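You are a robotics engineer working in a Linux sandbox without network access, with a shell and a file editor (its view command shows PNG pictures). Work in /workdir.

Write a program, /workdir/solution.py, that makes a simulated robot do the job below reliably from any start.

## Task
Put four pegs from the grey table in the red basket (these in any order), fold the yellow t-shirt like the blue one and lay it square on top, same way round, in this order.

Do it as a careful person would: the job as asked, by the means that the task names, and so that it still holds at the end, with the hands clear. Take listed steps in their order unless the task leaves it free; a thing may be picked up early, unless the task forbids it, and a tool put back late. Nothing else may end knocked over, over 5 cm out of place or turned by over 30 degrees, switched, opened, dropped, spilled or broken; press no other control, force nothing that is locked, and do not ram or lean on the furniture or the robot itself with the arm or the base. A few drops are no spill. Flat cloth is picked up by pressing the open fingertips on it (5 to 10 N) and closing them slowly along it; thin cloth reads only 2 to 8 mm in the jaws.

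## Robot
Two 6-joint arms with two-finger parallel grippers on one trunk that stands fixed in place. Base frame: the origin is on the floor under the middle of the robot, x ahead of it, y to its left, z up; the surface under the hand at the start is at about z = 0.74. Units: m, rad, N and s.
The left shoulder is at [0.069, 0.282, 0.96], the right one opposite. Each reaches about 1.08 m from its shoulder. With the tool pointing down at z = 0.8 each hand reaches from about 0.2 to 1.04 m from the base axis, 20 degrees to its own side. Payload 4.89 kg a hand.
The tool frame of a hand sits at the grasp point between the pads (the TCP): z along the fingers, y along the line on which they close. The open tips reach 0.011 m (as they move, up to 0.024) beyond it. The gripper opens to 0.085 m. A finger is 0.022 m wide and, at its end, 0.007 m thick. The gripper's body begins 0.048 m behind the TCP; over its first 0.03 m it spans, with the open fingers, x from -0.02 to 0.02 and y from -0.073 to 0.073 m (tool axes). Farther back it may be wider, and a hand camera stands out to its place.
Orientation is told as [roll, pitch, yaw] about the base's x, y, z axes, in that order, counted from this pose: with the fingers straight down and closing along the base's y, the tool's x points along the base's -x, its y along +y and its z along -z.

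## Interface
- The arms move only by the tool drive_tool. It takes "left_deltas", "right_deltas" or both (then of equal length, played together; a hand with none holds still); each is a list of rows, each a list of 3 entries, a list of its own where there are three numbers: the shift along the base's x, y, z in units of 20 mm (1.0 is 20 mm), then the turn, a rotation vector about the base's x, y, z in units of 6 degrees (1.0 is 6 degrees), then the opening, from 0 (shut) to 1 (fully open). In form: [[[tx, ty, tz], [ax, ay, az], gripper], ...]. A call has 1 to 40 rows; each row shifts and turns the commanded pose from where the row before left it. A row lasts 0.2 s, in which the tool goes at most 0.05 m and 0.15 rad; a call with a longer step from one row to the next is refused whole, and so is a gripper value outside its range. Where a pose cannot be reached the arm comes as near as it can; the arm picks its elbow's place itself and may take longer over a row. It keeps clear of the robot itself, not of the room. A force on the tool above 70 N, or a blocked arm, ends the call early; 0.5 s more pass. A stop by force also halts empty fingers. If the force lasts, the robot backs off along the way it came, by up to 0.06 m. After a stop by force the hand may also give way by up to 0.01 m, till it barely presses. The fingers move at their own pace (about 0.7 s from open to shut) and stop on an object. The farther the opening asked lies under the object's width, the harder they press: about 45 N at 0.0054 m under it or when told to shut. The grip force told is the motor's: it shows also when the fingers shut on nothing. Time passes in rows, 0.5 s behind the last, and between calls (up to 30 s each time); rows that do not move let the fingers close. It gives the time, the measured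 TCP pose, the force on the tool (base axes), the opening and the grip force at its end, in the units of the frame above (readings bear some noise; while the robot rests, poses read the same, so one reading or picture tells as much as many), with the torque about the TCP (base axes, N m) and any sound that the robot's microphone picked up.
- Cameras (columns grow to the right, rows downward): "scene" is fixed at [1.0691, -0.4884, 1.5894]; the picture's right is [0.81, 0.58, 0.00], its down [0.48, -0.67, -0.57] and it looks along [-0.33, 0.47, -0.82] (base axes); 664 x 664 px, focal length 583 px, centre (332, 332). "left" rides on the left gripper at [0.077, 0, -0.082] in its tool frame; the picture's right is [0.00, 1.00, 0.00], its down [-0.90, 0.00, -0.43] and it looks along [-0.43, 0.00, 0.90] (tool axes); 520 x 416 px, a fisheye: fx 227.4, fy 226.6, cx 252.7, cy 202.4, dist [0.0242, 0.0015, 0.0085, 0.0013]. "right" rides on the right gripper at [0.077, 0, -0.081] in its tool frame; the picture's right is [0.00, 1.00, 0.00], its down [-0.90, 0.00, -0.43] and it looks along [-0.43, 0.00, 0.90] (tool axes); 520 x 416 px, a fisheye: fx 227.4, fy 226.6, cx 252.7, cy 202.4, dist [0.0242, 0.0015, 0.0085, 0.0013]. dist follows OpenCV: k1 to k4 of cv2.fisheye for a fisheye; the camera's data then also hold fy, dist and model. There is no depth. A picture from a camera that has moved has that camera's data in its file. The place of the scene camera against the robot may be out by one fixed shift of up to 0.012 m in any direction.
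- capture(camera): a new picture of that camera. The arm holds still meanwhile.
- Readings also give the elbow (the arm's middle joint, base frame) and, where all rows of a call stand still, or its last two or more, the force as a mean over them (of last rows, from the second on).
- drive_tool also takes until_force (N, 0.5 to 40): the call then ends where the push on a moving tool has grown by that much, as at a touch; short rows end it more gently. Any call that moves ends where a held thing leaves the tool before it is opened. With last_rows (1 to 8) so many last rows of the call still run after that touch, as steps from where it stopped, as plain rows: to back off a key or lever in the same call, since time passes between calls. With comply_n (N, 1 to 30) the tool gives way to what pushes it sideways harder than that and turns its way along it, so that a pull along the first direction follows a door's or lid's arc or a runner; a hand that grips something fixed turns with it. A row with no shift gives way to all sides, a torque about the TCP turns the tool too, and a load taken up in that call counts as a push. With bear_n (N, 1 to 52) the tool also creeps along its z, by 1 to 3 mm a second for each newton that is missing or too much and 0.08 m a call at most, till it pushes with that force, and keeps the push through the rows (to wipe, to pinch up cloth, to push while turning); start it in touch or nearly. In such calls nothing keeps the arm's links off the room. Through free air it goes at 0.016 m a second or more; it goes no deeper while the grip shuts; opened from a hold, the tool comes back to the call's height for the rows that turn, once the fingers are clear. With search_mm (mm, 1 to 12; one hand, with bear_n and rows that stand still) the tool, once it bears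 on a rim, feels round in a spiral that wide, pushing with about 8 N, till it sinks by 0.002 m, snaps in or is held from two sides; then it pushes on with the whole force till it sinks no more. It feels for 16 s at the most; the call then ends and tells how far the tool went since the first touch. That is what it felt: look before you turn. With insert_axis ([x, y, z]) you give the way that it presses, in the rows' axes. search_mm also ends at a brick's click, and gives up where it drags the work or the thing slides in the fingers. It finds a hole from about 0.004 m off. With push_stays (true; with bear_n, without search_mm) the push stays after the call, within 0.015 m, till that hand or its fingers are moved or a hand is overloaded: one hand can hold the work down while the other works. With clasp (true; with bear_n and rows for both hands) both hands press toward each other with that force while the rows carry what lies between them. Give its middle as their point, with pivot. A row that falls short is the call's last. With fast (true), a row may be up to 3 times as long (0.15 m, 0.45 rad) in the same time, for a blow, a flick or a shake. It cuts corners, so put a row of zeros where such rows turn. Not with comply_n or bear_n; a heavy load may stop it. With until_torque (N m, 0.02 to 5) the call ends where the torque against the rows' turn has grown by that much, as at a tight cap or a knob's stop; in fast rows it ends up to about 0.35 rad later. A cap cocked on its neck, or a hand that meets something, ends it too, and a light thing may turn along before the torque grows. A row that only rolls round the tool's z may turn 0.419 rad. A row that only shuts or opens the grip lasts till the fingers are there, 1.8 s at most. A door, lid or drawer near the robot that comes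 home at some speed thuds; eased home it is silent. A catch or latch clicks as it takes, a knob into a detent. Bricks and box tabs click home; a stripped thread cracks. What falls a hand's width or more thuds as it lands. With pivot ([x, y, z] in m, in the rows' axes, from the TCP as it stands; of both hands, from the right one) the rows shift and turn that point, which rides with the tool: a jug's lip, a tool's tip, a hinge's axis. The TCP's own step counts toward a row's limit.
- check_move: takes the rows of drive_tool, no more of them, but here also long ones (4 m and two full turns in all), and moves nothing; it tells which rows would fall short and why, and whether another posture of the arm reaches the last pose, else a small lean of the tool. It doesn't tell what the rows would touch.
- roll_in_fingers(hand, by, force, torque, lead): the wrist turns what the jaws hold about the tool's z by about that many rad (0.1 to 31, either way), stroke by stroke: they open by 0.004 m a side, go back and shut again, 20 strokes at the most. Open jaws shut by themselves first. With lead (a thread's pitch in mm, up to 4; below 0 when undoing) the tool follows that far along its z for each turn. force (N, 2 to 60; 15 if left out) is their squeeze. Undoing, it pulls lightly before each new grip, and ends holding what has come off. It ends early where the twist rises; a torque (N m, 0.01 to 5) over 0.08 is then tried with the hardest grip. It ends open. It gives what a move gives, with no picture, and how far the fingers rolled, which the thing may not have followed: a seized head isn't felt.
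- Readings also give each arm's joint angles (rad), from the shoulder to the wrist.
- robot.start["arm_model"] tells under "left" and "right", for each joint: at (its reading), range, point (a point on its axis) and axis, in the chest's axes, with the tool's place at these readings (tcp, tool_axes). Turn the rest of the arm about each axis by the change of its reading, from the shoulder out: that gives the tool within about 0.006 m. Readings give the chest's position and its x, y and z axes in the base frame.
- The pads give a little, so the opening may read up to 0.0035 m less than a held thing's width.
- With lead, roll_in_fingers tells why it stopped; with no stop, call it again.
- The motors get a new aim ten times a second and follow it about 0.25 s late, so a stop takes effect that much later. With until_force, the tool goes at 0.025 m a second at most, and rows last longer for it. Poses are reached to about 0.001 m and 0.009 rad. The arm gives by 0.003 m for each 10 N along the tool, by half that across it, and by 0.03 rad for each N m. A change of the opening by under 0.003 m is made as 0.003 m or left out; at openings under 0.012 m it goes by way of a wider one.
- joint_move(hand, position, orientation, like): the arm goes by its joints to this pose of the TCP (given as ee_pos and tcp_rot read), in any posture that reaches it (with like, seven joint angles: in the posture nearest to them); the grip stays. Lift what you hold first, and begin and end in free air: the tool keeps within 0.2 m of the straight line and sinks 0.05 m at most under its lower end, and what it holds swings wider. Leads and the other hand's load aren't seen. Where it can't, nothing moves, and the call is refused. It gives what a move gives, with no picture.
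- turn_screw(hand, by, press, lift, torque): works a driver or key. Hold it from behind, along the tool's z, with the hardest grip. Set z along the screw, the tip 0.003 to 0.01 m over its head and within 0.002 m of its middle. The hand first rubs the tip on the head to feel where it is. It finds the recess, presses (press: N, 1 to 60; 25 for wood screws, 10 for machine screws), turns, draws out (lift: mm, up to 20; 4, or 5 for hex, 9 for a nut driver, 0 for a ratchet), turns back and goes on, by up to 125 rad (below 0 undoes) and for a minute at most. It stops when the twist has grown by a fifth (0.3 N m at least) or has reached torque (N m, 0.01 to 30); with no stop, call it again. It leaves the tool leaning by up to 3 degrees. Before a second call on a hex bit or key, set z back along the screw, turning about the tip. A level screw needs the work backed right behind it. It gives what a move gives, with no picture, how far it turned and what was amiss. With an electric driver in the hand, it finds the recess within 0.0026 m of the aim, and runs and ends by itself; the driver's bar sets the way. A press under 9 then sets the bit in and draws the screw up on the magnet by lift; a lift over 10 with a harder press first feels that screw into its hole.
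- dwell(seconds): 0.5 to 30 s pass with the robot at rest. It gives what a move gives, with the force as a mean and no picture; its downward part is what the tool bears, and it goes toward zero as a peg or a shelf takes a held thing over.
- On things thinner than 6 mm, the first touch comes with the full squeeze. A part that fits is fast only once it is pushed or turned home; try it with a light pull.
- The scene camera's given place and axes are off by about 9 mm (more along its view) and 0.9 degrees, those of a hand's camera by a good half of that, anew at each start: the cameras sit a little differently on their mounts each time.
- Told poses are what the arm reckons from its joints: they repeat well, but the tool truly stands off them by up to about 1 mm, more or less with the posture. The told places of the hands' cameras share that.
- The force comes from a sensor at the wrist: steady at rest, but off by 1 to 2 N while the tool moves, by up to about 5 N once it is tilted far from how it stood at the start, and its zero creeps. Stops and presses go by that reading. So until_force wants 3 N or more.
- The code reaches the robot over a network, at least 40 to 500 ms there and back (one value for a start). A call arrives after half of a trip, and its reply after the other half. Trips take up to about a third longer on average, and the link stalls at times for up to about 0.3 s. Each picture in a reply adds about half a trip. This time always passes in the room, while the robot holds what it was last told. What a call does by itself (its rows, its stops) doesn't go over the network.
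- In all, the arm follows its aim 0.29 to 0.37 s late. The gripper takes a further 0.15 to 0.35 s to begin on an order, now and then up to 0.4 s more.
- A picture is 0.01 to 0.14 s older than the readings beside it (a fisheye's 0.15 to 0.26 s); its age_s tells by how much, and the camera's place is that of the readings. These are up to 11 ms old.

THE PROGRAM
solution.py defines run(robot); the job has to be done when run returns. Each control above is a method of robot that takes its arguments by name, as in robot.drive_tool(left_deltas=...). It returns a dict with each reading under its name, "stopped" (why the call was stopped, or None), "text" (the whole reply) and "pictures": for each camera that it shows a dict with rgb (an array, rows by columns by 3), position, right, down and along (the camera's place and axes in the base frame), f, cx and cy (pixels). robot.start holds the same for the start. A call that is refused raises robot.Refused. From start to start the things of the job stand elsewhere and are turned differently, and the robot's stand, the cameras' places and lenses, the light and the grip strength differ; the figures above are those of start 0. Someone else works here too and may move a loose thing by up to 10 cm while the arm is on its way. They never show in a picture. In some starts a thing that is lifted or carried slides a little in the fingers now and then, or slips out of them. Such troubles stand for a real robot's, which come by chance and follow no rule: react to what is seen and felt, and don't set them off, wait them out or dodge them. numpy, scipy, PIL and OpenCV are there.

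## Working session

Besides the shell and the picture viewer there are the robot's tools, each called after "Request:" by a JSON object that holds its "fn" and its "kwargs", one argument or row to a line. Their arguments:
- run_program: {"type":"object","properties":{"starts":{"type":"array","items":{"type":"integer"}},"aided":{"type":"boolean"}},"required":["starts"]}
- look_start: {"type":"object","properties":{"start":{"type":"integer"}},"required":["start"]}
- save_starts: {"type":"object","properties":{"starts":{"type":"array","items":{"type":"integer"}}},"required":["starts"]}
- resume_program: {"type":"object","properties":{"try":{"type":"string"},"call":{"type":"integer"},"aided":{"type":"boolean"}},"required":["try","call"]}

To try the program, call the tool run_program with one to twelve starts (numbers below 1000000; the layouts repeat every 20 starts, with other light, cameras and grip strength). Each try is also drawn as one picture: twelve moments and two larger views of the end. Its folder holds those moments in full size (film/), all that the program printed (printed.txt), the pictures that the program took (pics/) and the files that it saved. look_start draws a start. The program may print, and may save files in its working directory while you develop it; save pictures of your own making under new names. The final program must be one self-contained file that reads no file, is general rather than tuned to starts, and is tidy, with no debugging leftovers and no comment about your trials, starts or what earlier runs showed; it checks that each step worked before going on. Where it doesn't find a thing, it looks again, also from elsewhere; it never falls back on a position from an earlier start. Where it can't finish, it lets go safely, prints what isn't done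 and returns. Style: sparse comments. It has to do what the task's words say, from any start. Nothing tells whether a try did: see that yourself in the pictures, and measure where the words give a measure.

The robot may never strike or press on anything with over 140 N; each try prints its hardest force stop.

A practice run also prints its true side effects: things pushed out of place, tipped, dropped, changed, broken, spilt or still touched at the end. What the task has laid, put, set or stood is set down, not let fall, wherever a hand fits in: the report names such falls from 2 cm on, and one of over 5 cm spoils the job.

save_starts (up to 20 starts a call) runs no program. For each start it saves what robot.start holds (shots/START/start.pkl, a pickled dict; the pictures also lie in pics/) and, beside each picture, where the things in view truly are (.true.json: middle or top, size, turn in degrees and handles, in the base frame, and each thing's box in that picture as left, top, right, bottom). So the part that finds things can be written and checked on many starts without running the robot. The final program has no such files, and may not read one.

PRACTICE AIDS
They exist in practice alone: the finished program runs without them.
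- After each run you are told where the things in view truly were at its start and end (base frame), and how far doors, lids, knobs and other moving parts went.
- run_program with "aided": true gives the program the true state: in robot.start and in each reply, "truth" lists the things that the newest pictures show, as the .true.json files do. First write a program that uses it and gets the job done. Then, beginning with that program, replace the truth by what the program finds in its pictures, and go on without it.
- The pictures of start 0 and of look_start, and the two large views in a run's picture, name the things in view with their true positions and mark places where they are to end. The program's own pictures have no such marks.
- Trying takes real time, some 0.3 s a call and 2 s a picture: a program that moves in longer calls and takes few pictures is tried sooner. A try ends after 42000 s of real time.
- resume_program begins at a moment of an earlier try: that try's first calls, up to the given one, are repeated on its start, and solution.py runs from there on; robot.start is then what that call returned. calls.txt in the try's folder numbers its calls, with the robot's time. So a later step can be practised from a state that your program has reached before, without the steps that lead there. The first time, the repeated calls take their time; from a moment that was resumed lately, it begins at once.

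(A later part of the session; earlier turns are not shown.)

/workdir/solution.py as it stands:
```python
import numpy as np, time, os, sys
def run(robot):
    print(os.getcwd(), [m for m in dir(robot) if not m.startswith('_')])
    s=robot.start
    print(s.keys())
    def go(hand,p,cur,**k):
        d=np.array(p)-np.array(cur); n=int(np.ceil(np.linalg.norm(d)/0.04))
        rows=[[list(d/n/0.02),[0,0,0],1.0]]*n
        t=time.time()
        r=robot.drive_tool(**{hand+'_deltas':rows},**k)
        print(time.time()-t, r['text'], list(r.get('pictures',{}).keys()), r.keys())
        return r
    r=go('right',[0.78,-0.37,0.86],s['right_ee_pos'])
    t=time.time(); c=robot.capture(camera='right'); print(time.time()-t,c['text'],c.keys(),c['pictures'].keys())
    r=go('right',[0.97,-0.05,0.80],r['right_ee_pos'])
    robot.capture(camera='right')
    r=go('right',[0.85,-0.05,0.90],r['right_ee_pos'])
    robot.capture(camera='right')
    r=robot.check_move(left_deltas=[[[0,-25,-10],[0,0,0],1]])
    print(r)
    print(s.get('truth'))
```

```bash
cd /workdir; ls -R runs | head -40; cut -c1-900 runs/002_start0/printed.txt | head -70; cat runs/002_start0/calls.txt | cut -c1-300
```

```text
runs:
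002_start0

runs/002_start0:
calls.txt
film
film.png
pics
printed.txt
solution.py

runs/002_start0/film:
00_0s.png
01_0s.png
02_0s.png
03_5s.png
04_5s.png
05_5s.png
06_5s.png
07_5s.png
08_5s.png
09_8s.png
10_8s.png
11_8s.png

runs/002_start0/pics:
000_left.json
000_left.png
000_right.json
000_right.png
000_scene.json
000_scene.png
002_right.json
002_right.png
005_right.json
005_right.png
007_right.json
007_right.png
/workdir/runs/002_start0 ['Refused', 'start']
dict_keys(['stopped', 'text', 'clock', 'left_ee_pos', 'left_tcp_rot', 'left_ft_force', 'left_wrist_torque', 'left_finger_gap', 'left_grasp_force', 'left_joint angles', 'left_elbow', 'right_ee_pos', 'right_tcp_rot', 'right_ft_force', 'right_wrist_torque', 'right_finger_gap', 'right_grasp_force', 'right_joint angles', 'right_elbow', 'chest position', 'chest axes', 'truth', 'pictures', 'arm_model'])
4.2041566371917725 clock: 2.0
left_ee_pos: [0.7097, 0.3276, 0.981]
left_tcp_rot: [0.0, 0.0, 0.0]
left_ft_force: [0.8, 0.0, -0.5]
left_wrist_torque: [0.01, 0.12, -0.01]
left_finger_gap: 0.0853
left_grasp_force: 0.1
left_joint angles: [-0.065, 0.414, 0.0, 1.484, 1.899, 1.571, -0.065]
left_elbow: [0.2309, 0.4241, 1.3489]
right_ee_pos: [0.7797, -0.3699, 0.8598]
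right_tcp_rot: [0.0, 0.002, 0.0]
right_ft_force: [0.3, 0.7, -0.4]
right_wrist_torque: [-0.1, 0.04, 0.0]
right_finger_gap: 0.0853
right_grasp_force: 0.2
right_joint angles: [-0.117, 0.677, 0.0, 1.4, 2.073, 1.571, -0.117]
right_elbow: [0.3249, -0.444, 1.291]
right joints allow a turn about the tool's z of: [3.142, -2.793]
chest position: [0.0002, 0.0001, 0.9599]
chest axes: [[1.0, 0.0, -0.0001], [0.0, 1.0, 0.0], [0.0001, 0.0, 1.0]] [] dict_keys(['stopped', 'text', 'clock', 'left_ee_pos', 'left_tcp_rot', 'left_ft_force', 'left_wrist_torque', 'left_finger_gap', 'left_grasp_force', 'left_joint angles', 'left_elbow', 'right_ee_pos', 'right_tcp_rot', 'right_ft_force', 'right_wrist_torque', 'right_finger_gap', 'right_grasp_force', 'right_joint angles', 'right_elbow', "right joints allow a turn about the tool's z of", 'chest position', 'chest axes', 'truth', 'pictures'])
1.6086230278015137 taken dict_keys(['stopped', 'text', 'taken', 'truth', 'pictures']) dict_keys(['right'])
6.197081804275513 clock: 5.1
left_ee_pos: [0.7095, 0.3276, 0.981]
left_tcp_rot: [0.0, 0.0, 0.0]
left_ft_force: [0.1, 0.4, 0.2]
left_wrist_torque: [-0.06, 0.02, 0.0]
left_finger_gap: 0.0853
left_grasp_force: 0.2
left_joint angles: [-0.065, 0.414, 0.0, 1.484, 1.899, 1.571, -0.065]
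left_elbow: [0.2309, 0.4241, 1.3489]
right_ee_pos: [0.9302, -0.1142, 0.8115]
right_tcp_rot: [0.001, -0.003, 0.0]
right_ft_force: [0.7, 0.8, 0.2]
right_wrist_torque: [-0.11, 0.09, -0.01]
right_finger_gap: 0.0853
right_grasp_force: 0.1
right_joint angles: [0.192, 1.426, 0.0, 0.065, 1.494, 1.571, 0.192]
right_elbow: [0.471, -0.333, 1.022]
right hand out of reach, approached as far as the arm can: row 9 (row 9: joint 3 at its end (1 is at the shoulder); short by 0.039 m and 0.0 rad)
right joints allow a turn about the tool's z of: [2.793, -3.142]
chest position: [0.0001, 0.0001, 0.9599]
chest axes: [[1.0, 0.0001, 0.0], [-0.0001, 1.0, 0.0], [0.0, 0.0, 1.0]] [] dict_keys(['stopped', 'text', 'clock', 'left_ee_pos', 'left_tcp_rot', 'left_ft_force', 'left_wrist_torque', 'left_finger_gap', 'left_grasp_force', 'left_joint angles', 'left_elbow', 'right_ee_pos', 'right_tcp_rot', 'right_ft_force', 'right_wrist_torque', 'right_finger_gap', 'right_grasp_force', 'right_joint angles', 'right_elbow', 'right hand out of reach, approached as far as the arm can', "right joints allow a turn about the tool's z of", 'chest position', 'chest axes', 'truth', 'pictures'])
3.713228464126587 clock: 7.1
left_ee_pos: [0.7094, 0.3275, 0.9811]
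left_tcp_rot: [0.0, 0.0, 0.0]
left_ft_force: [0.3, 0.4, -0.1]
left_wrist_torque: [-0.06, 0.05, -0.01]
left_finger_gap: 0.0853
left_grasp_force: 0.1
left_joint angles: [-0.065, 0.414, 0.0, 1.484, 1.899, 1.571, -0.065]
left_elbow: [0.2309, 0.4241, 1.3489]
right_ee_pos: [0.8497, -0.0503, 0.9]
right_tcp_rot: [0.001, -0.005, -0.002]
right_ft_force: [0.2, 0.0, -0.4]
right_wrist_torque: [0.01, 0.02, -0.01]
right_finger_gap: 0.0853
right_grasp_force: 0.1
right_joint angles: [0.283, 1.054, 0.0, 0.59, 1.649, 1.571, 0.284]
right_elbow: [0.4129, -0.31, 1.1699]
right joints allow a turn about the tool's z of: [2.618, -3.316]
chest position: [-0.0, 0.0001, 0.9599]
chest axes: [[1.0, 0.0, 0.0001], [0.0, 1.0, 0.0], [-0.0001, 0.0, 1.0]] [] dict_keys(['stopped', 'text', 'clock', 'left_ee_pos', 'left_tcp_rot', 'left_ft_force', 'left_wrist_torque', 'left_finger_gap', 'left_grasp_force', 'left_joint angles', 'left_elbow', 'right_ee_pos', 'right_tcp_rot', 'right_ft_force', 'right_wrist_torque', 'right_finger_gap', 'right_grasp_force', 'right_joint angles', 'right_elbow', "right joints allow a turn about the tool's z of", 'chest position', 'chest axes', 'truth', 'pictures'])
{'stopped': None, 'text': 'left hand would fall short: row 1 (row 1: the arm would meet the other arm; short by 0.171 m and 0.0 rad; no clear posture reaches the last pose from here; it does with the tool turned by [-0.262, 0.0, 0.0] rad about the base axes)', 'left hand would fall short': 'row 1 (row 1: the arm would meet the other arm; short by 0.171 m and 0.0 rad; no clear posture reaches the last pose from here; it does with the tool turned by [-0.262, 0.0, 0.0] rad about the base axes)', 'truth': [{'name': 'peg', 'centre': [0.907, 0.222, 0.748], 'size': [0.084, 0.011, 0.016], 'yaw': -26.0, 'tilt': 0, 'foot_top_z': [0.74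, 0.756]}, {'name': 'basket', 'top': [0.725, 0.27, 0.744], 'size': [0.124, 0.094], 'yaw': -86.0}, {'name': 'peg', 'centre': [0.895, -0.428, 0.748], 'size': [0.084, 0.011, 0.016], 'yaw': 24.0, 'tilt': 0, 'foot_top_z': [0.74, 0.756]}, {'name': 'peg', 'centre': [0.946, -
[{'name': 'peg', 'centre': [0.907, 0.222, 0.748], 'size': [0.084, 0.011, 0.016], 'yaw': -26.0, 'tilt': 0, 'foot_top_z': [0.74, 0.756]}, {'name': 'basket', 'top': [0.725, 0.27, 0.744], 'size': [0.124, 0.094], 'yaw': -86.0}, {'name': 'peg', 'centre': [0.895, -0.428, 0.748], 'size': [0.084, 0.011, 0.016], 'yaw': 24.0, 'tilt': 0, 'foot_top_z': [0.74, 0.756]}, {'name': 'peg', 'centre': [0.946, -0.297, 0.748], 'size': [0.084, 0.011, 0.016], 'yaw': 27.0, 'tilt': 0, 'foot_top_z': [0.74, 0.756]}, {'name': 'peg', 'centre': [0.842, 0.296, 0.748], 'size': [0.084, 0.011, 0.016], 'yaw': 11.0, 'tilt': 0, 'foot_top_z': [0.74, 0.756]}, {'name': 'yellow t-shirt', 'centre': [0.814, -0.05, 0.742], 'corners': [[0.901, 0.159, 0.743], [0.632, 0.084, 0.745], [0.631, -0.185, 0.742], [0.901, -0.259, 0.743]], 'top_z': 0.748, 'own_corners': [[0.631, -0.185, 0.742], [0.632, 0.084, 0.745], [0.901, 0.159, 0.743], [0.9
1 2.0 s drive_tool
2 2.2 s capture
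3 5.1 s drive_tool
4 5.3 s capture
5 7.1 s drive_tool
6 7.2 s capture
7 7.5 s check_move
```

```bash
cd /workdir; python3 -c "
from PIL import Image
W=Image.new('RGB',(1040*2,832))
for j,n in enumerate(['002','005']):
    W.paste(Image.open(f'runs/002_start0/pics/{n}_right.png').resize((1040,832),Image.LANCZOS),(1040*j,0))
W.resize((1664,666),Image.LANCZOS).save('pics/a.png')
"
```

```text
(no output)
```

View /workdir/pics/a.png

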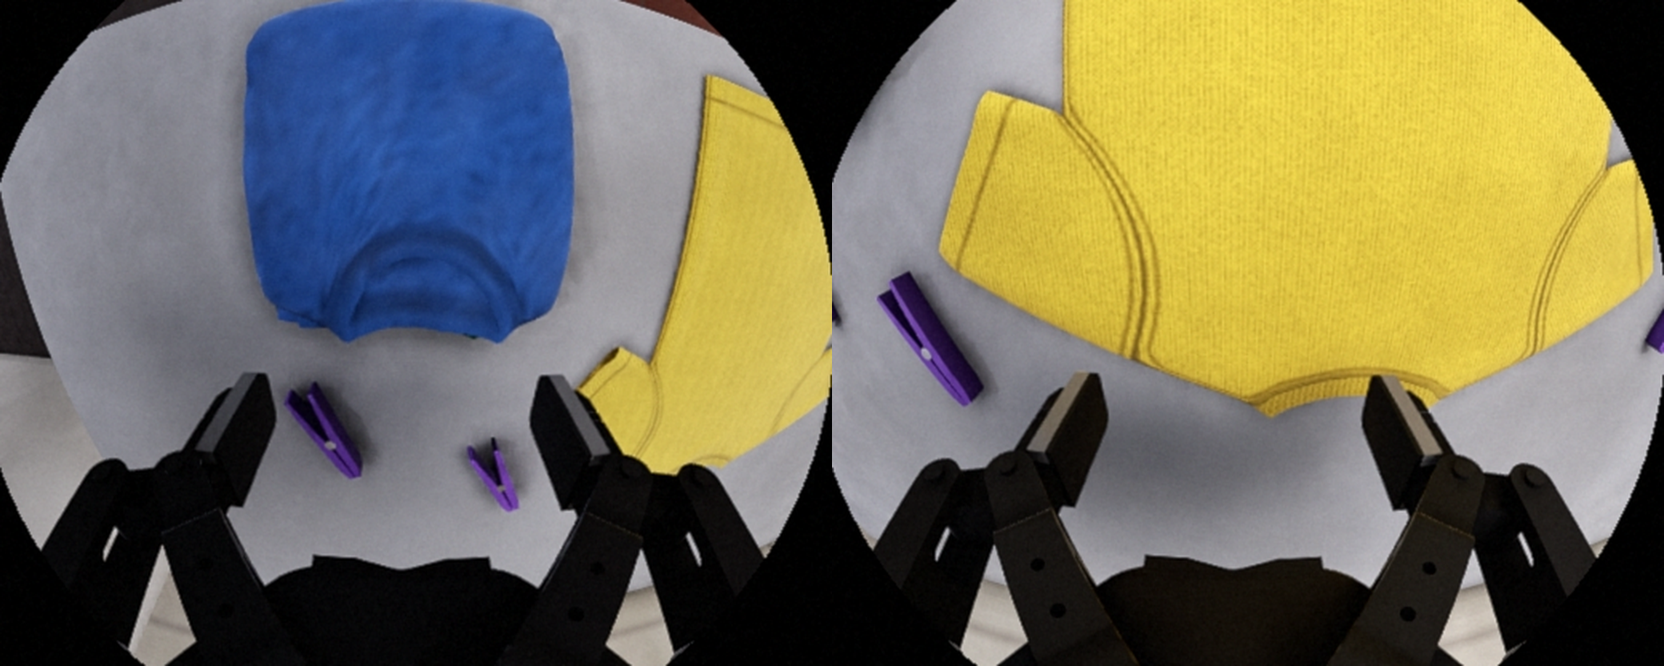

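View /workdir/runs/002_start0/film.png

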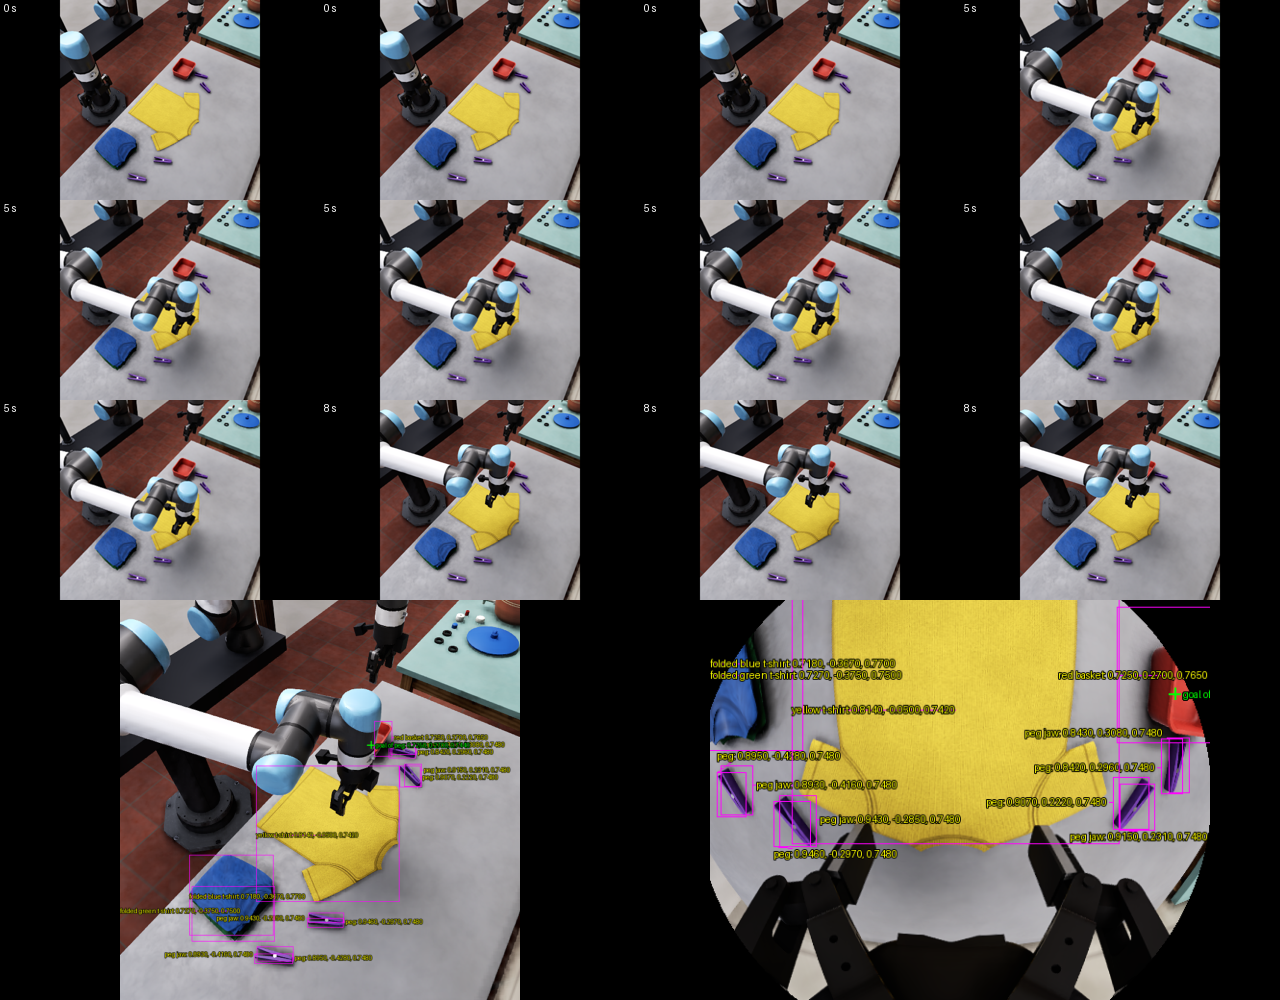

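```bash
cd /workdir; cat > dev/lib.py <<'E'
import numpy as np
import cv2
from scipy.spatial.transform import Rotation as Rot

HANDS = ("left", "right")
DOWN = np.diag([-1.0, 1.0, -1.0])
FULL = 0.085
Z = np.array([0.0, 0.0, 1.0])


def vec(*a):
    return np.array(a, float)


def turn(axis, deg):
    axis = np.asarray(axis, float)
    return Rot.from_rotvec(axis / np.linalg.norm(axis) * np.radians(deg)).as_matrix()


def ori(yaw=0.0, pitch=0.0, roll=0.0):
    """pitch>0: fingers point to +x ; roll>0: fingers point to +y (before yaw)"""
    return turn(Z, yaw) @ turn([1, 0, 0], roll) @ turn([0, 1, 0], -pitch) @ DOWN


def tip(gap):
    """how far the finger ends reach beyond the TCP"""
    return float(np.interp(gap, [0, 0.02, 0.04, 0.06, 0.085], [0.024, 0.0238, 0.0222, 0.019, 0.011]))


class Rig:
    def __init__(self, robot):
        self.robot = robot
        self.p, self.R, self.g = {}, {}, {}
        self.take(robot.start)
        for h in HANDS:
            self.g[h] = self.gap(h) if self.r[h + "_grasp_force"] < 5 else 0.0

    def take(self, r):
        self.r = r
        for h in HANDS:
            self.p[h] = np.array(r[h + "_ee_pos"], float)
            self.R[h] = Rot.from_euler("xyz", r[h + "_tcp_rot"]).as_matrix() @ DOWN

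    def gap(self, h):
        return self.r[h + "_finger_gap"]

    def force(self, h):
        return np.array(self.r[h + "_ft_force"])

    def rows(self, h, poses):
        p, R, out = self.p[h], self.R[h], []
        for q, S, g in poses:
            w = Rot.from_matrix(S @ R.T).as_rotvec()
            out.append([((q - p) / 0.02).tolist(), (np.degrees(w) / 6).tolist(), float(np.clip(g / FULL, 0, 1))])
            p, R = q, S
        return out

    def play(self, tracks, **opt):
        n = len(next(iter(tracks.values())))
        for i in range(0, n, 40):
            args = {h + "_deltas": self.rows(h, t[i:i + 40]) for h, t in tracks.items()}
            r = self.robot.drive_tool(**args, **opt)
            self.take(r)
            for h, t in tracks.items():
                self.g[h] = t[i:i + 40][-1][2]
            odd = {k: v for k, v in r.items() if "reach" in k or "short" in k or (k == "stopped" and v)}
            if odd and not opt.get("until_force"):
                print("   !", r["clock"], odd)
            if r["stopped"]:
                break
        return r

    def track(self, ways, step=0.03, ang=0.12, n_min=1):
        """ways: hand -> list of (p,R,g) waypoints (None keeps); equal lengths"""
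        cur = {h: (self.p[h], self.R[h], self.g[h]) for h in ways}
        out = {h: [] for h in ways}
        for k in range(len(next(iter(ways.values())))):
            nxt, n = {}, n_min
            for h in ways:
                w = tuple(ways[h][k]) + (None,) * 3
                nxt[h] = [cur[h][i] if w[i] is None else w[i] for i in range(3)]
                nxt[h][0] = np.asarray(nxt[h][0], float)
                a = Rot.from_matrix(nxt[h][1] @ cur[h][1].T).magnitude()
                n = max(n, int(np.ceil(np.linalg.norm(nxt[h][0] - cur[h][0]) / step)), int(np.ceil(a / ang)))
            for h in ways:
                w = Rot.from_matrix(nxt[h][1] @ cur[h][1].T).as_rotvec()
                for t in np.arange(1, n + 1) / n:
                    out[h].append((cur[h][0] + t * (nxt[h][0] - cur[h][0]), Rot.from_rotvec(w * t).as_matrix() @ cur[h][1], cur[h][2] + t * (nxt[h][2] - cur[h][2])))
            cur = nxt
        return out

    def go(self, ways, step=0.04, ang=0.14, n_min=1, **opt):
        ways = {h: (w if isinstance(w, list) else [w]) for h, w in ways.items()}
        return self.play(self.track(ways, step, ang, n_min), **opt)

    def snap(self, *cams):
        out = []
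        for c in cams:
            r = self.robot.capture(camera=c)
            out.append(r["pictures"][c])
            self.truth = r.get("truth")
        return out

    def say(self, tag):
        print(f"{self.r['clock']:6.1f} {tag}:", *[f"{h[0]} p{np.round(self.p[h], 4)} gap {self.gap(h):.4f} F{self.force(h)} g{self.r[h + '_grasp_force']}" for h in HANDS])

    def shirt(self):
        for t in self.truth or []:
            if t["name"] == "yellow t-shirt":
                print("     shirt", {k: v for k, v in t.items() if k not in ("name", "box")})
E
cat > dev/e1.py <<'E'

def run(robot):
    g = Rig(robot)
    T = 0.74
    # finger length calibration on the bare table with the right hand
    g.go({"right": [([0.70, -0.24, 0.90], ori(), FULL)]})
    g.go({"right": [([0.68, -0.235, 0.79], ori(90), FULL)]})
    for w in (0.085, 0.06, 0.04, 0.02, 0.0):
        g.go({"right": [([0.68, -0.235, 0.772], None, w)]}, n_min=4)
        g.go({"right": [([0.68, -0.235, 0.74], None, w)]}, step=0.002, until_force=4)
        g.say(f"touch {w}")
    g.go({"right": [([0.68, -0.235, 0.85], None, 0.04), ([0.66, 0.06, 0.85], ori(), 0.04)], "left": [([0.8, 0.25, 0.95], ori(), 0.04), ([0.875, 0.135, 0.85], ori(), 0.04)]})
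    g.go({"right": ([0.655, 0.058, 0.775],), "left": ([0.875, 0.125, 0.775],)})
    for h in HANDS:
        g.go({h: (g.p[h] - 0.03 * Z,)}, step=0.002, until_force=4)
        g.say("touch " + h)
    g.snap("left", "right")
    r = g.go({h: [(None, None, 0.04), (None, None, 0.02), (None, None, 0.0), (None, None, 0.0)] for h in HANDS}, n_min=5, bear_n=7)
    print(r["text"])
    g.say("pinched")
    g.snap("left", "right", "scene")
    g.go({h: (g.p[h] + 0.04 * Z,) for h in HANDS}, step=0.01)
    g.say("lifted")
    g.snap("left", "right", "scene")
    g.shirt()
E
cat dev/lib.py dev/e1.py > solution.py
cat > dev/mont.py <<'E'
import sys,glob,os
from PIL import Image,ImageDraw
# usage: mont.py rundir cols height name1 name2 ...   (name: glob in pics, optional :x0,y0,x1,y1)
d=sorted(glob.glob(f'/workdir/runs/{sys.argv[1]}*'))[-1]; cols=int(sys.argv[2]); H=int(sys.argv[3])
ims=[]
for a in sys.argv[4:] or ['*']:
    n,_,c=a.partition(':')
    for f in sorted(glob.glob(f'{d}/{n}.png' if '/' in n else f'{d}/pics/{n}.png')):
        if os.path.basename(f).startswith('000') and not n.startswith('000'): continue
        im=Image.open(f).convert('RGB')
        if c: im=im.crop(tuple(map(int,c.split(','))))
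        im=im.resize((int(im.width*H/im.height),H),Image.LANCZOS)
        ImageDraw.Draw(im).text((3,3),os.path.basename(f)[:-4],fill=(0,255,0))
        ims.append(im)
rows=[ims[i:i+cols] for i in range(0,len(ims),cols)]
W=Image.new('RGB',(max(sum(i.width for i in r) for r in rows),H*len(rows)))
for k,r in enumerate(rows):
    x=0
    for i in r: W.paste(i,(x,k*H)); x+=i.width
W.save('/workdir/pics/a.png'); print(W.size)
E
```

```text
(no output)
```

Request:
{"fn": "run_program", "kwargs": {
  "starts": [1],
  "aided": true
}}

```text
start 1: the program ran to its end; ended at 48 s after 26 calls; force stops 0; side effects: yd tee is still touched; picture: runs/003_start1/film.png
truly, at the start (base frame, m): peg middle [0.973, -0.307, 0.748], turned 37.0 degrees; basket top [0.725, 0.27, 0.744], turned -86.0 degrees; peg middle [0.919, 0.324, 0.748], turned 12.0 degrees; peg middle [0.903, -0.424, 0.748], turned 0.0 degrees; peg middle [0.944, 0.188, 0.748], turned -43.0 degrees; yellow t-shirt middle [0.814, -0.05, 0.742], its own corners (two of the hem, then the upper outer ends) [[0.631, -0.185, 0.742], [0.632, 0.084, 0.745], [0.901, 0.159, 0.743], [0.901, -0.259, 0.743]], the middle of its top edge [0.974, -0.05, 0.742], 100% lying open; folded blue t-shirt middle [0.718, -0.367, 0.77], turned -89.0 degrees; folded green t-shirt middle [0.727, -0.375, 0.75], turned -91.0 degrees; red basket middle [0.725, 0.27, 0.765], turned -86.0 degrees; peg jaw middle [0.906, -0.413, 0.748], turned to -0.0 degrees (shut 0.0, open 17.0); peg jaw middle [0.969, -0.296, 0.748], turned to -0.0 degrees (shut 0.0, open 17.0); peg jaw middle [0.919, 0.336, 0.748], turned to -0.0 degrees (shut 0.0, open 17.0)
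truly, at the end (base frame, m): peg middle [0.973, -0.307, 0.748], turned 37.0 degrees; basket top [0.725, 0.27, 0.744], turned -86.0 degrees; peg middle [0.919, 0.324, 0.748], turned 12.0 degrees; peg middle [0.903, -0.424, 0.748], turned 0.0 degrees; peg middle [0.944, 0.188, 0.748], turned -43.0 degrees; yellow t-shirt middle [0.812, -0.03, 0.749], its own corners (two of the hem, then the upper outer ends) [[0.631, -0.164, 0.742], [0.636, 0.067, 0.783], [0.894, 0.142, 0.765], [0.902, -0.236, 0.743]], the middle of its top edge [0.971, -0.025, 0.742], 98% lying open; peg jaw middle [0.954, 0.194, 0.748], turned to -0.0 degrees (shut 0.0, open 17.0); red basket middle [0.725, 0.27, 0.765], turned -86.0 degrees; peg jaw middle [0.919, 0.336, 0.748], turned to -0.0 degrees (shut 0.0, open 17.0); folded blue t-shirt middle [0.718, -0.367, 0.77], turned -89.0 degrees; peg jaw middle [0.969, -0.296, 0.748], turned to -0.0 degrees (shut 0.0, open 17.0); folded green t-shirt middle [0.727, -0.375, 0.75], turned -91.0 degrees
truly, parts that move: peg jaw turns from 0 (shut) to 17 (open) degrees: -0 at the start, -0 to -0 on the way, -0 at the end; peg jaw turns from 0 (shut) to 17 (open) degrees: -0 at the start, -0 to -0 on the way, -0 at the end; peg jaw turns from 0 (shut) to 17 (open) degrees: -0 at the start, -0 to -0 on the way, -0 at the end; peg jaw turns from 0 (shut) to 17 (open) degrees: -0 at the start, -0 to -0 on the way, -0 at the end
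   9.5 touch 0.085: l p[0.6242 0.2953 1.0671] gap 0.0852 F[ 0.3  0.  -0.2] g0.0 r p[ 0.6801 -0.2354  0.7509] gap 0.0852 F[-1.  -0.2  1.2] g0.1
  13.4 touch 0.06: l p[0.6243 0.2953 1.0671] gap 0.0852 F[ 0.4 -0.1 -0.2] g0.0 r p[ 0.6795 -0.2349  0.7589] gap 0.0604 F[-0.1  0.3  1.2] g0.1
  16.9 touch 0.04: l p[0.6243 0.2953 1.0671] gap 0.0852 F[ 0.2 -0.1 -0.1] g0.0 r p[ 0.6804 -0.2354  0.7625] gap 0.0408 F[-0.1 -0.1  1.4] g0.0
  20.2 touch 0.02: l p[0.6243 0.2953 1.0671] gap 0.0852 F[ 0.2 -0.1 -0.1] g0.0 r p[ 0.68   -0.2348  0.7642] gap 0.0196 F[-0.2  0.2  1.1] g0.1
  23.7 touch 0.0: l p[0.6243 0.2953 1.0671] gap 0.0852 F[ 0.2 -0.2 -0.2] g0.1 r p[ 0.6801 -0.2349  0.7639] gap 0.0000 F[0.2 0.5 1.3] g18.6
  31.6 touch left: l p[0.8753 0.125  0.7651] gap 0.0408 F[0.9 0.  1.5] g0.7 r p[0.6556 0.0578 0.7752] gap 0.0404 F[ 0.3 -1.   0.1] g0.0
  33.9 touch right: l p[0.8751 0.125  0.7653] gap 0.0408 F[1.3 0.  0.8] g0.0 r p[0.6557 0.058  0.7649] gap 0.0408 F[-0.1  0.4  1.5] g0.0
clock: 45.5
left_ee_pos: [0.8761, 0.125, 0.7664]
left_tcp_rot: [0.0, -0.005, 0.0]
left_ft_force: [-0.6, 1.1, 7.1]
left_mean force: [0.14, 0.71, 6.91]
left_wrist_torque: [-0.03, 0.06, 0.01]
left_finger_gap: 0.0036
left_grasp_force: 8.7
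left_joint angles: [0.192, 1.14, 0.0, 0.768, 1.915, 1.571, 0.192]
left_elbow: [0.438, 0.3392, 1.1369]
right_ee_pos: [0.6563, 0.0577, 0.7663]
right_tcp_rot: [0.004, -0.004, 0.004]
right_ft_force: [-0.7, -1.4, 6.8]
right_mean force: [-0.49, -1.35, 6.87]
right_wrist_torque: [0.01, 0.0, 0.0]
right_finger_gap: 0.004
right_grasp_force: 6.6
right_joint angles: [0.499, 0.883, 0.0, 1.29, 2.178, 1.571, 0.496]
right_elbow: [0.345, -0.257, 1.2301]
left joints allow a turn about the tool's z of: [3.142, -2.793]
right joints allow a turn about the tool's z of: [2.443, -3.491]
chest position: [-0.0003, 0.0002, 0.96]
chest axes: [[1.0, 0.0, 0.0004], [0.0, 1.0, 0.0], [-0.0004, 0.0, 1.0]]
  45.5 pinched: l p[0.8761 0.125  0.7664] gap 0.0036 F[-0.6  1.1  7.1] g8.7 r p[0.6563 0.0577 0.7663] gap 0.0040 F[-0.7 -1.4  6.8] g6.6
  47.5 lifted: l p[0.8755 0.1247 0.8018] gap 0.0036 F[ 0.1  0.2 -1.3] g8.5 r p[0.6553 0.0573 0.8027] gap 0.0040 F[ 0.6 -0.3  0.4] g6.5
     shirt {'centre': [0.812, -0.03, 0.749], 'corners': [[0.918, 0.132, 0.77], [0.636, 0.067, 0.783], [0.631, -0.164, 0.742], [0.902, -0.236, 0.743]], 'top_z': 0.794, 'own_corners': [[0.631, -0.164, 0.742], [0.636, 0.067, 0.783], [0.894, 0.142, 0.765], [0.902, -0.236, 0.743]], 'lies_open': 0.98, 'neck': [0.971, -0.025, 0.742]}
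```

```bash
cd /workdir; python3 dev/mont.py 003 4 400
```

```text
(2000, 800)
```

View /workdir/pics/a.png

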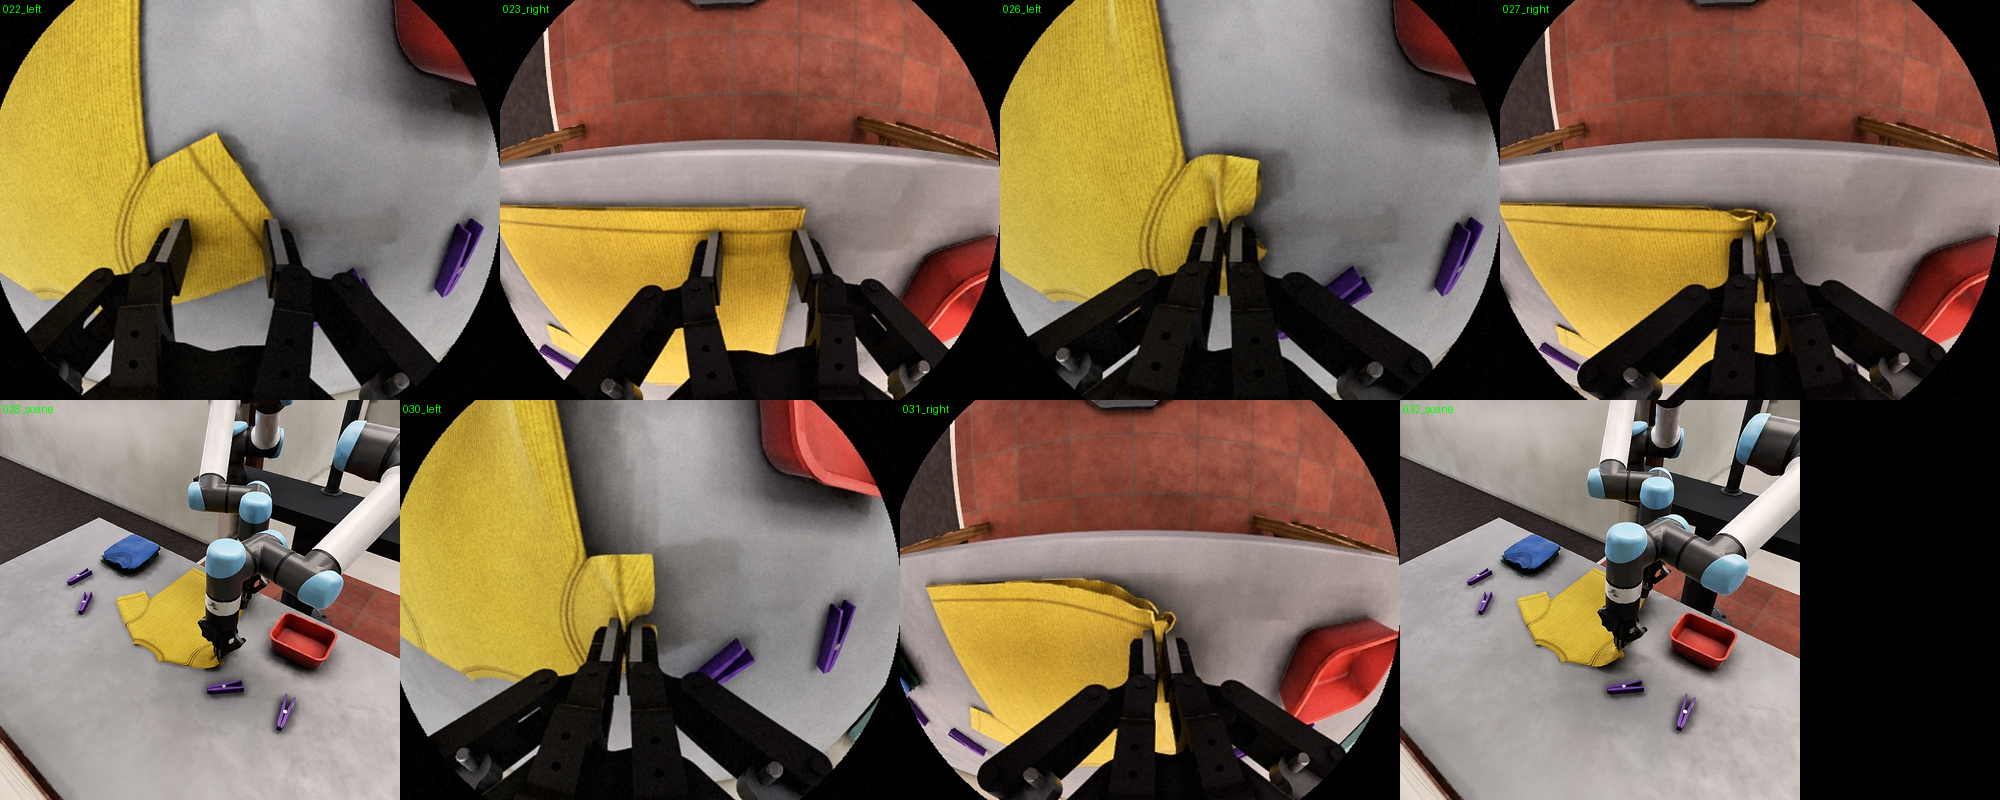

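```bash
cd /workdir; ls -l --time-style=full-iso runs/003_start1 runs/003_start1/pics/*.png runs/003_start1/film | cut -c30-; cat runs/003_start1/calls.txt | tr '\n' ';'; python3 dev/mont.py 003 3 520 '026_left:160,100,360,300' '027_right:160,130,360,330' '030_left:160,100,360,300' '031_right:20,130,360,330' '032_scene:150,250,450,500'
```

```text
16 1970-01-01 00:00:00.000000000 +0000 runs/003_start1/pics/000_left.png
23 1970-01-01 00:00:00.000000000 +0000 runs/003_start1/pics/000_right.png
08 1970-01-01 00:00:00.000000000 +0000 runs/003_start1/pics/000_scene.png
40 1970-01-01 00:00:00.000000000 +0000 runs/003_start1/pics/022_left.png
03 1970-01-01 00:00:00.000000000 +0000 runs/003_start1/pics/023_right.png
54 1970-01-01 00:00:00.000000000 +0000 runs/003_start1/pics/026_left.png
96 1970-01-01 00:00:00.000000000 +0000 runs/003_start1/pics/027_right.png
37 1970-01-01 00:00:00.000000000 +0000 runs/003_start1/pics/028_scene.png
15 1970-01-01 00:00:00.000000000 +0000 runs/003_start1/pics/030_left.png
10 1970-01-01 00:00:00.000000000 +0000 runs/003_start1/pics/031_right.png
38 1970-01-01 00:00:00.000000000 +0000 runs/003_start1/pics/032_scene.png



509 1970-01-01 00:00:00.000000000 +0000 calls.txt
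096 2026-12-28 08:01:47.984041725 +0000 film
006 1970-01-01 00:00:00.000000000 +0000 film.png
096 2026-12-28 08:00:40.574365813 +0000 pics
496 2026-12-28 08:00:40.604038883 +0000 printed.txt
416 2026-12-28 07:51:00.988533831 +0000 solution.py



05 1970-01-01 00:00:00.000000000 +0000 00_0s.png
03 1970-01-01 00:00:00.000000000 +0000 01_6s.png
07 1970-01-01 00:00:00.000000000 +0000 02_13s.png
07 1970-01-01 00:00:00.000000000 +0000 03_13s.png
93 1970-01-01 00:00:00.000000000 +0000 04_20s.png
47 1970-01-01 00:00:00.000000000 +0000 05_28s.png
98 1970-01-01 00:00:00.000000000 +0000 06_34s.png
22 1970-01-01 00:00:00.000000000 +0000 07_46s.png
76 1970-01-01 00:00:00.000000000 +0000 08_46s.png
76 1970-01-01 00:00:00.000000000 +0000 09_46s.png
69 1970-01-01 00:00:00.000000000 +0000 10_48s.png
27 1970-01-01 00:00:00.000000000 +0000 11_48s.png
1 1.7 s drive_tool;2 4.8 s drive_tool;3 6.3 s drive_tool;4 9.5 s drive_tool;5 11.0 s drive_tool;6 13.4 s drive_tool;7 14.9 s drive_tool;8 16.9 s drive_tool;9 18.3 s drive_tool;10 20.2 s drive_tool;11 21.7 s drive_tool;12 23.7 s drive_tool;13 28.2 s drive_tool;14 29.2 s drive_tool;15 31.6 s drive_tool;16 33.9 s drive_tool;17 33.9 s capture;18 34.0 s capture;19 45.5 s drive_tool;20 45.6 s capture;21 45.7 s capture;22 45.8 s capture;23 47.5 s drive_tool;24 47.6 s capture;25 47.7 s capture;26 47.8 s capture;(1560, 1040)
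```

View /workdir/pics/a.png

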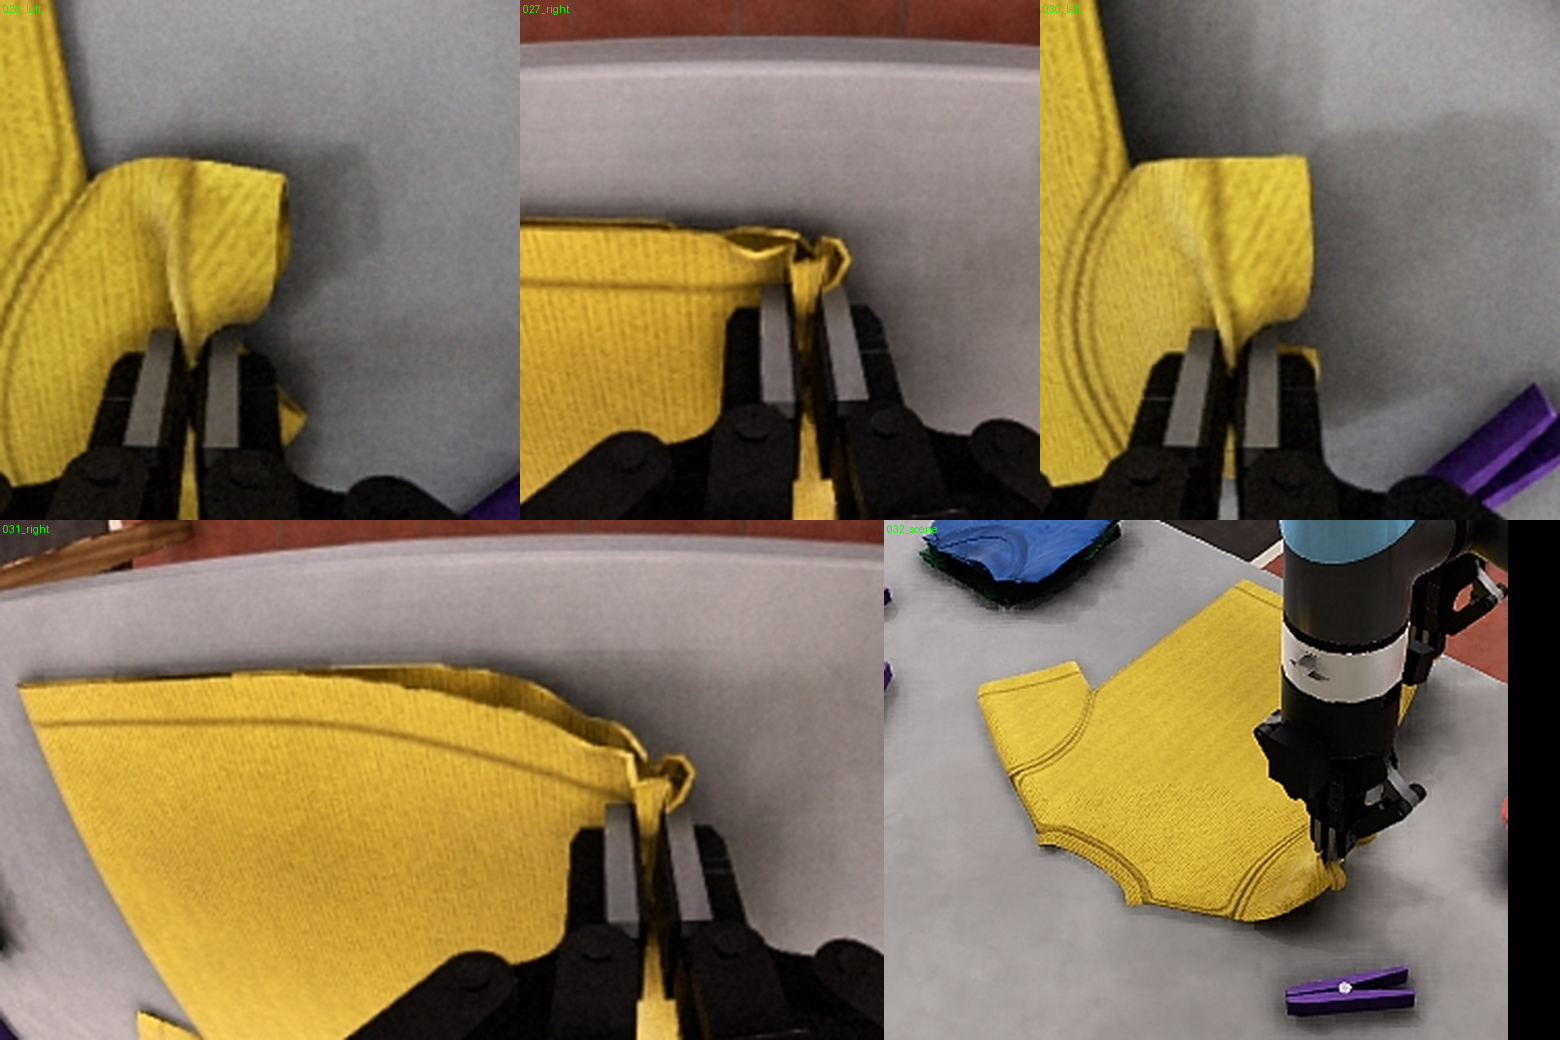

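```bash
cd /workdir; which gcc cc g++ clang rustc; python3 -m pip list 2>/dev/null | head -30
cat > dev/cam.py <<'E'


def project(pic, pts):
    d = np.asarray(pts, float) - np.asarray(pic["position"])
    x, y, z = d @ np.asarray(pic["right"]), d @ np.asarray(pic["down"]), d @ np.asarray(pic["along"])
    if pic.get("model") == "fisheye":
        r = np.maximum(np.hypot(x, y), 1e-9)
        a = np.arctan2(r, z)
        k = pic["dist"]
        s = a * (1 + k[0] * a**2 + k[1] * a**4 + k[2] * a**6 + k[3] * a**8) / r
        s = np.where(a < 1.08, s, np.nan)
    else:
        s = 1 / np.where(z > 0.01, z, np.nan)
    return np.stack([pic["cx"] + pic["f"] * s * x, pic["cy"] + pic.get("fy", pic["f"]) * s * y], -1)


def top_view(pic, z, box=(0.5, 1.1, -0.55, 0.45), res=0.001):
    """rows: x growing downward, columns: y growing to the right"""
    X, Y = np.meshgrid(np.arange(box[0], box[1], res), np.arange(box[2], box[3], res), indexing="ij")
    uv = np.nan_to_num(project(pic, np.stack([X, Y, np.full_like(X, z)], -1)) - 0.5, nan=-99).astype(np.float32)
    return cv2.remap(np.ascontiguousarray(pic["rgb"]), uv[..., 0], uv[..., 1], cv2.INTER_LINEAR)
E
cat > dev/tv.py <<'E'
import sys,glob,json,os
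exec(open('/workdir/dev/lib.py').read()); exec(open('/workdir/dev/cam.py').read())
def load(f):
    p=json.load(open(f[:-4]+'.json')); p['rgb']=cv2.imread(f)[...,::-1].copy(); return p
def grid(im,box,res):
    im=im.copy()
    for x in np.arange(np.ceil(box[0]*20)/20,box[1],0.05):
        r=int(round((x-box[0])/res)); 
        for y in np.arange(np.ceil(box[2]*20)/20,box[3],0.05):
            c=int(round((y-box[2])/res)); cv2.drawMarker(im,(c,r),(255,0,0),cv2.MARKER_CROSS,7)
        cv2.putText(im,f'{x:.2f}',(0,r+4),0,0.4,(0,255,255))
    for y in np.arange(np.ceil(box[2]*20)/20,box[3],0.05):
        cv2.putText(im,f'{y:.2f}',(int((y-box[2])/res)-16,10),0,0.4,(0,255,255))
    return im
if __name__=='__main__':
    # tv.py run z x0,x1,y0,y1 res cols names...
    d=sorted(glob.glob(f'/workdir/runs/{sys.argv[1]}*'))[-1]; z=float(sys.argv[2]); box=eval(sys.argv[3]); res=float(sys.argv[4]); cols=int(sys.argv[5])
    ims=[]
    for n in sys.argv[6:]:
        for f in sorted(glob.glob(f'{d}/pics/{n}.png')):
            im=grid(top_view(load(f),z,box,res),box,res); cv2.putText(im,os.path.basename(f)[:-4],(40,28),0,0.5,(0,255,0)); ims.append(im)
    while len(ims)%cols: ims.append(ims[0]*0)
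    cv2.imwrite('/workdir/pics/a.png',np.vstack([np.hstack(ims[i:i+cols]) for i in range(0,len(ims),cols)])[...,::-1])
E
python3 dev/tv.py 002 0.743 0.55,1.05,-0.5,0.25 0.001 2 007_right 002_right 000_right 000_scene
```

```text
which: no gcc in (/usr/local/sbin:/usr/local/bin:/usr/sbin:/usr/bin:/sbin:/bin)
which: no cc in (/usr/local/sbin:/usr/local/bin:/usr/sbin:/usr/bin:/sbin:/bin)
which: no g++ in (/usr/local/sbin:/usr/local/bin:/usr/sbin:/usr/bin:/sbin:/bin)
which: no clang in (/usr/local/sbin:/usr/local/bin:/usr/sbin:/usr/bin:/sbin:/bin)
which: no rustc in (/usr/local/sbin:/usr/local/bin:/usr/sbin:/usr/bin:/sbin:/bin)
```

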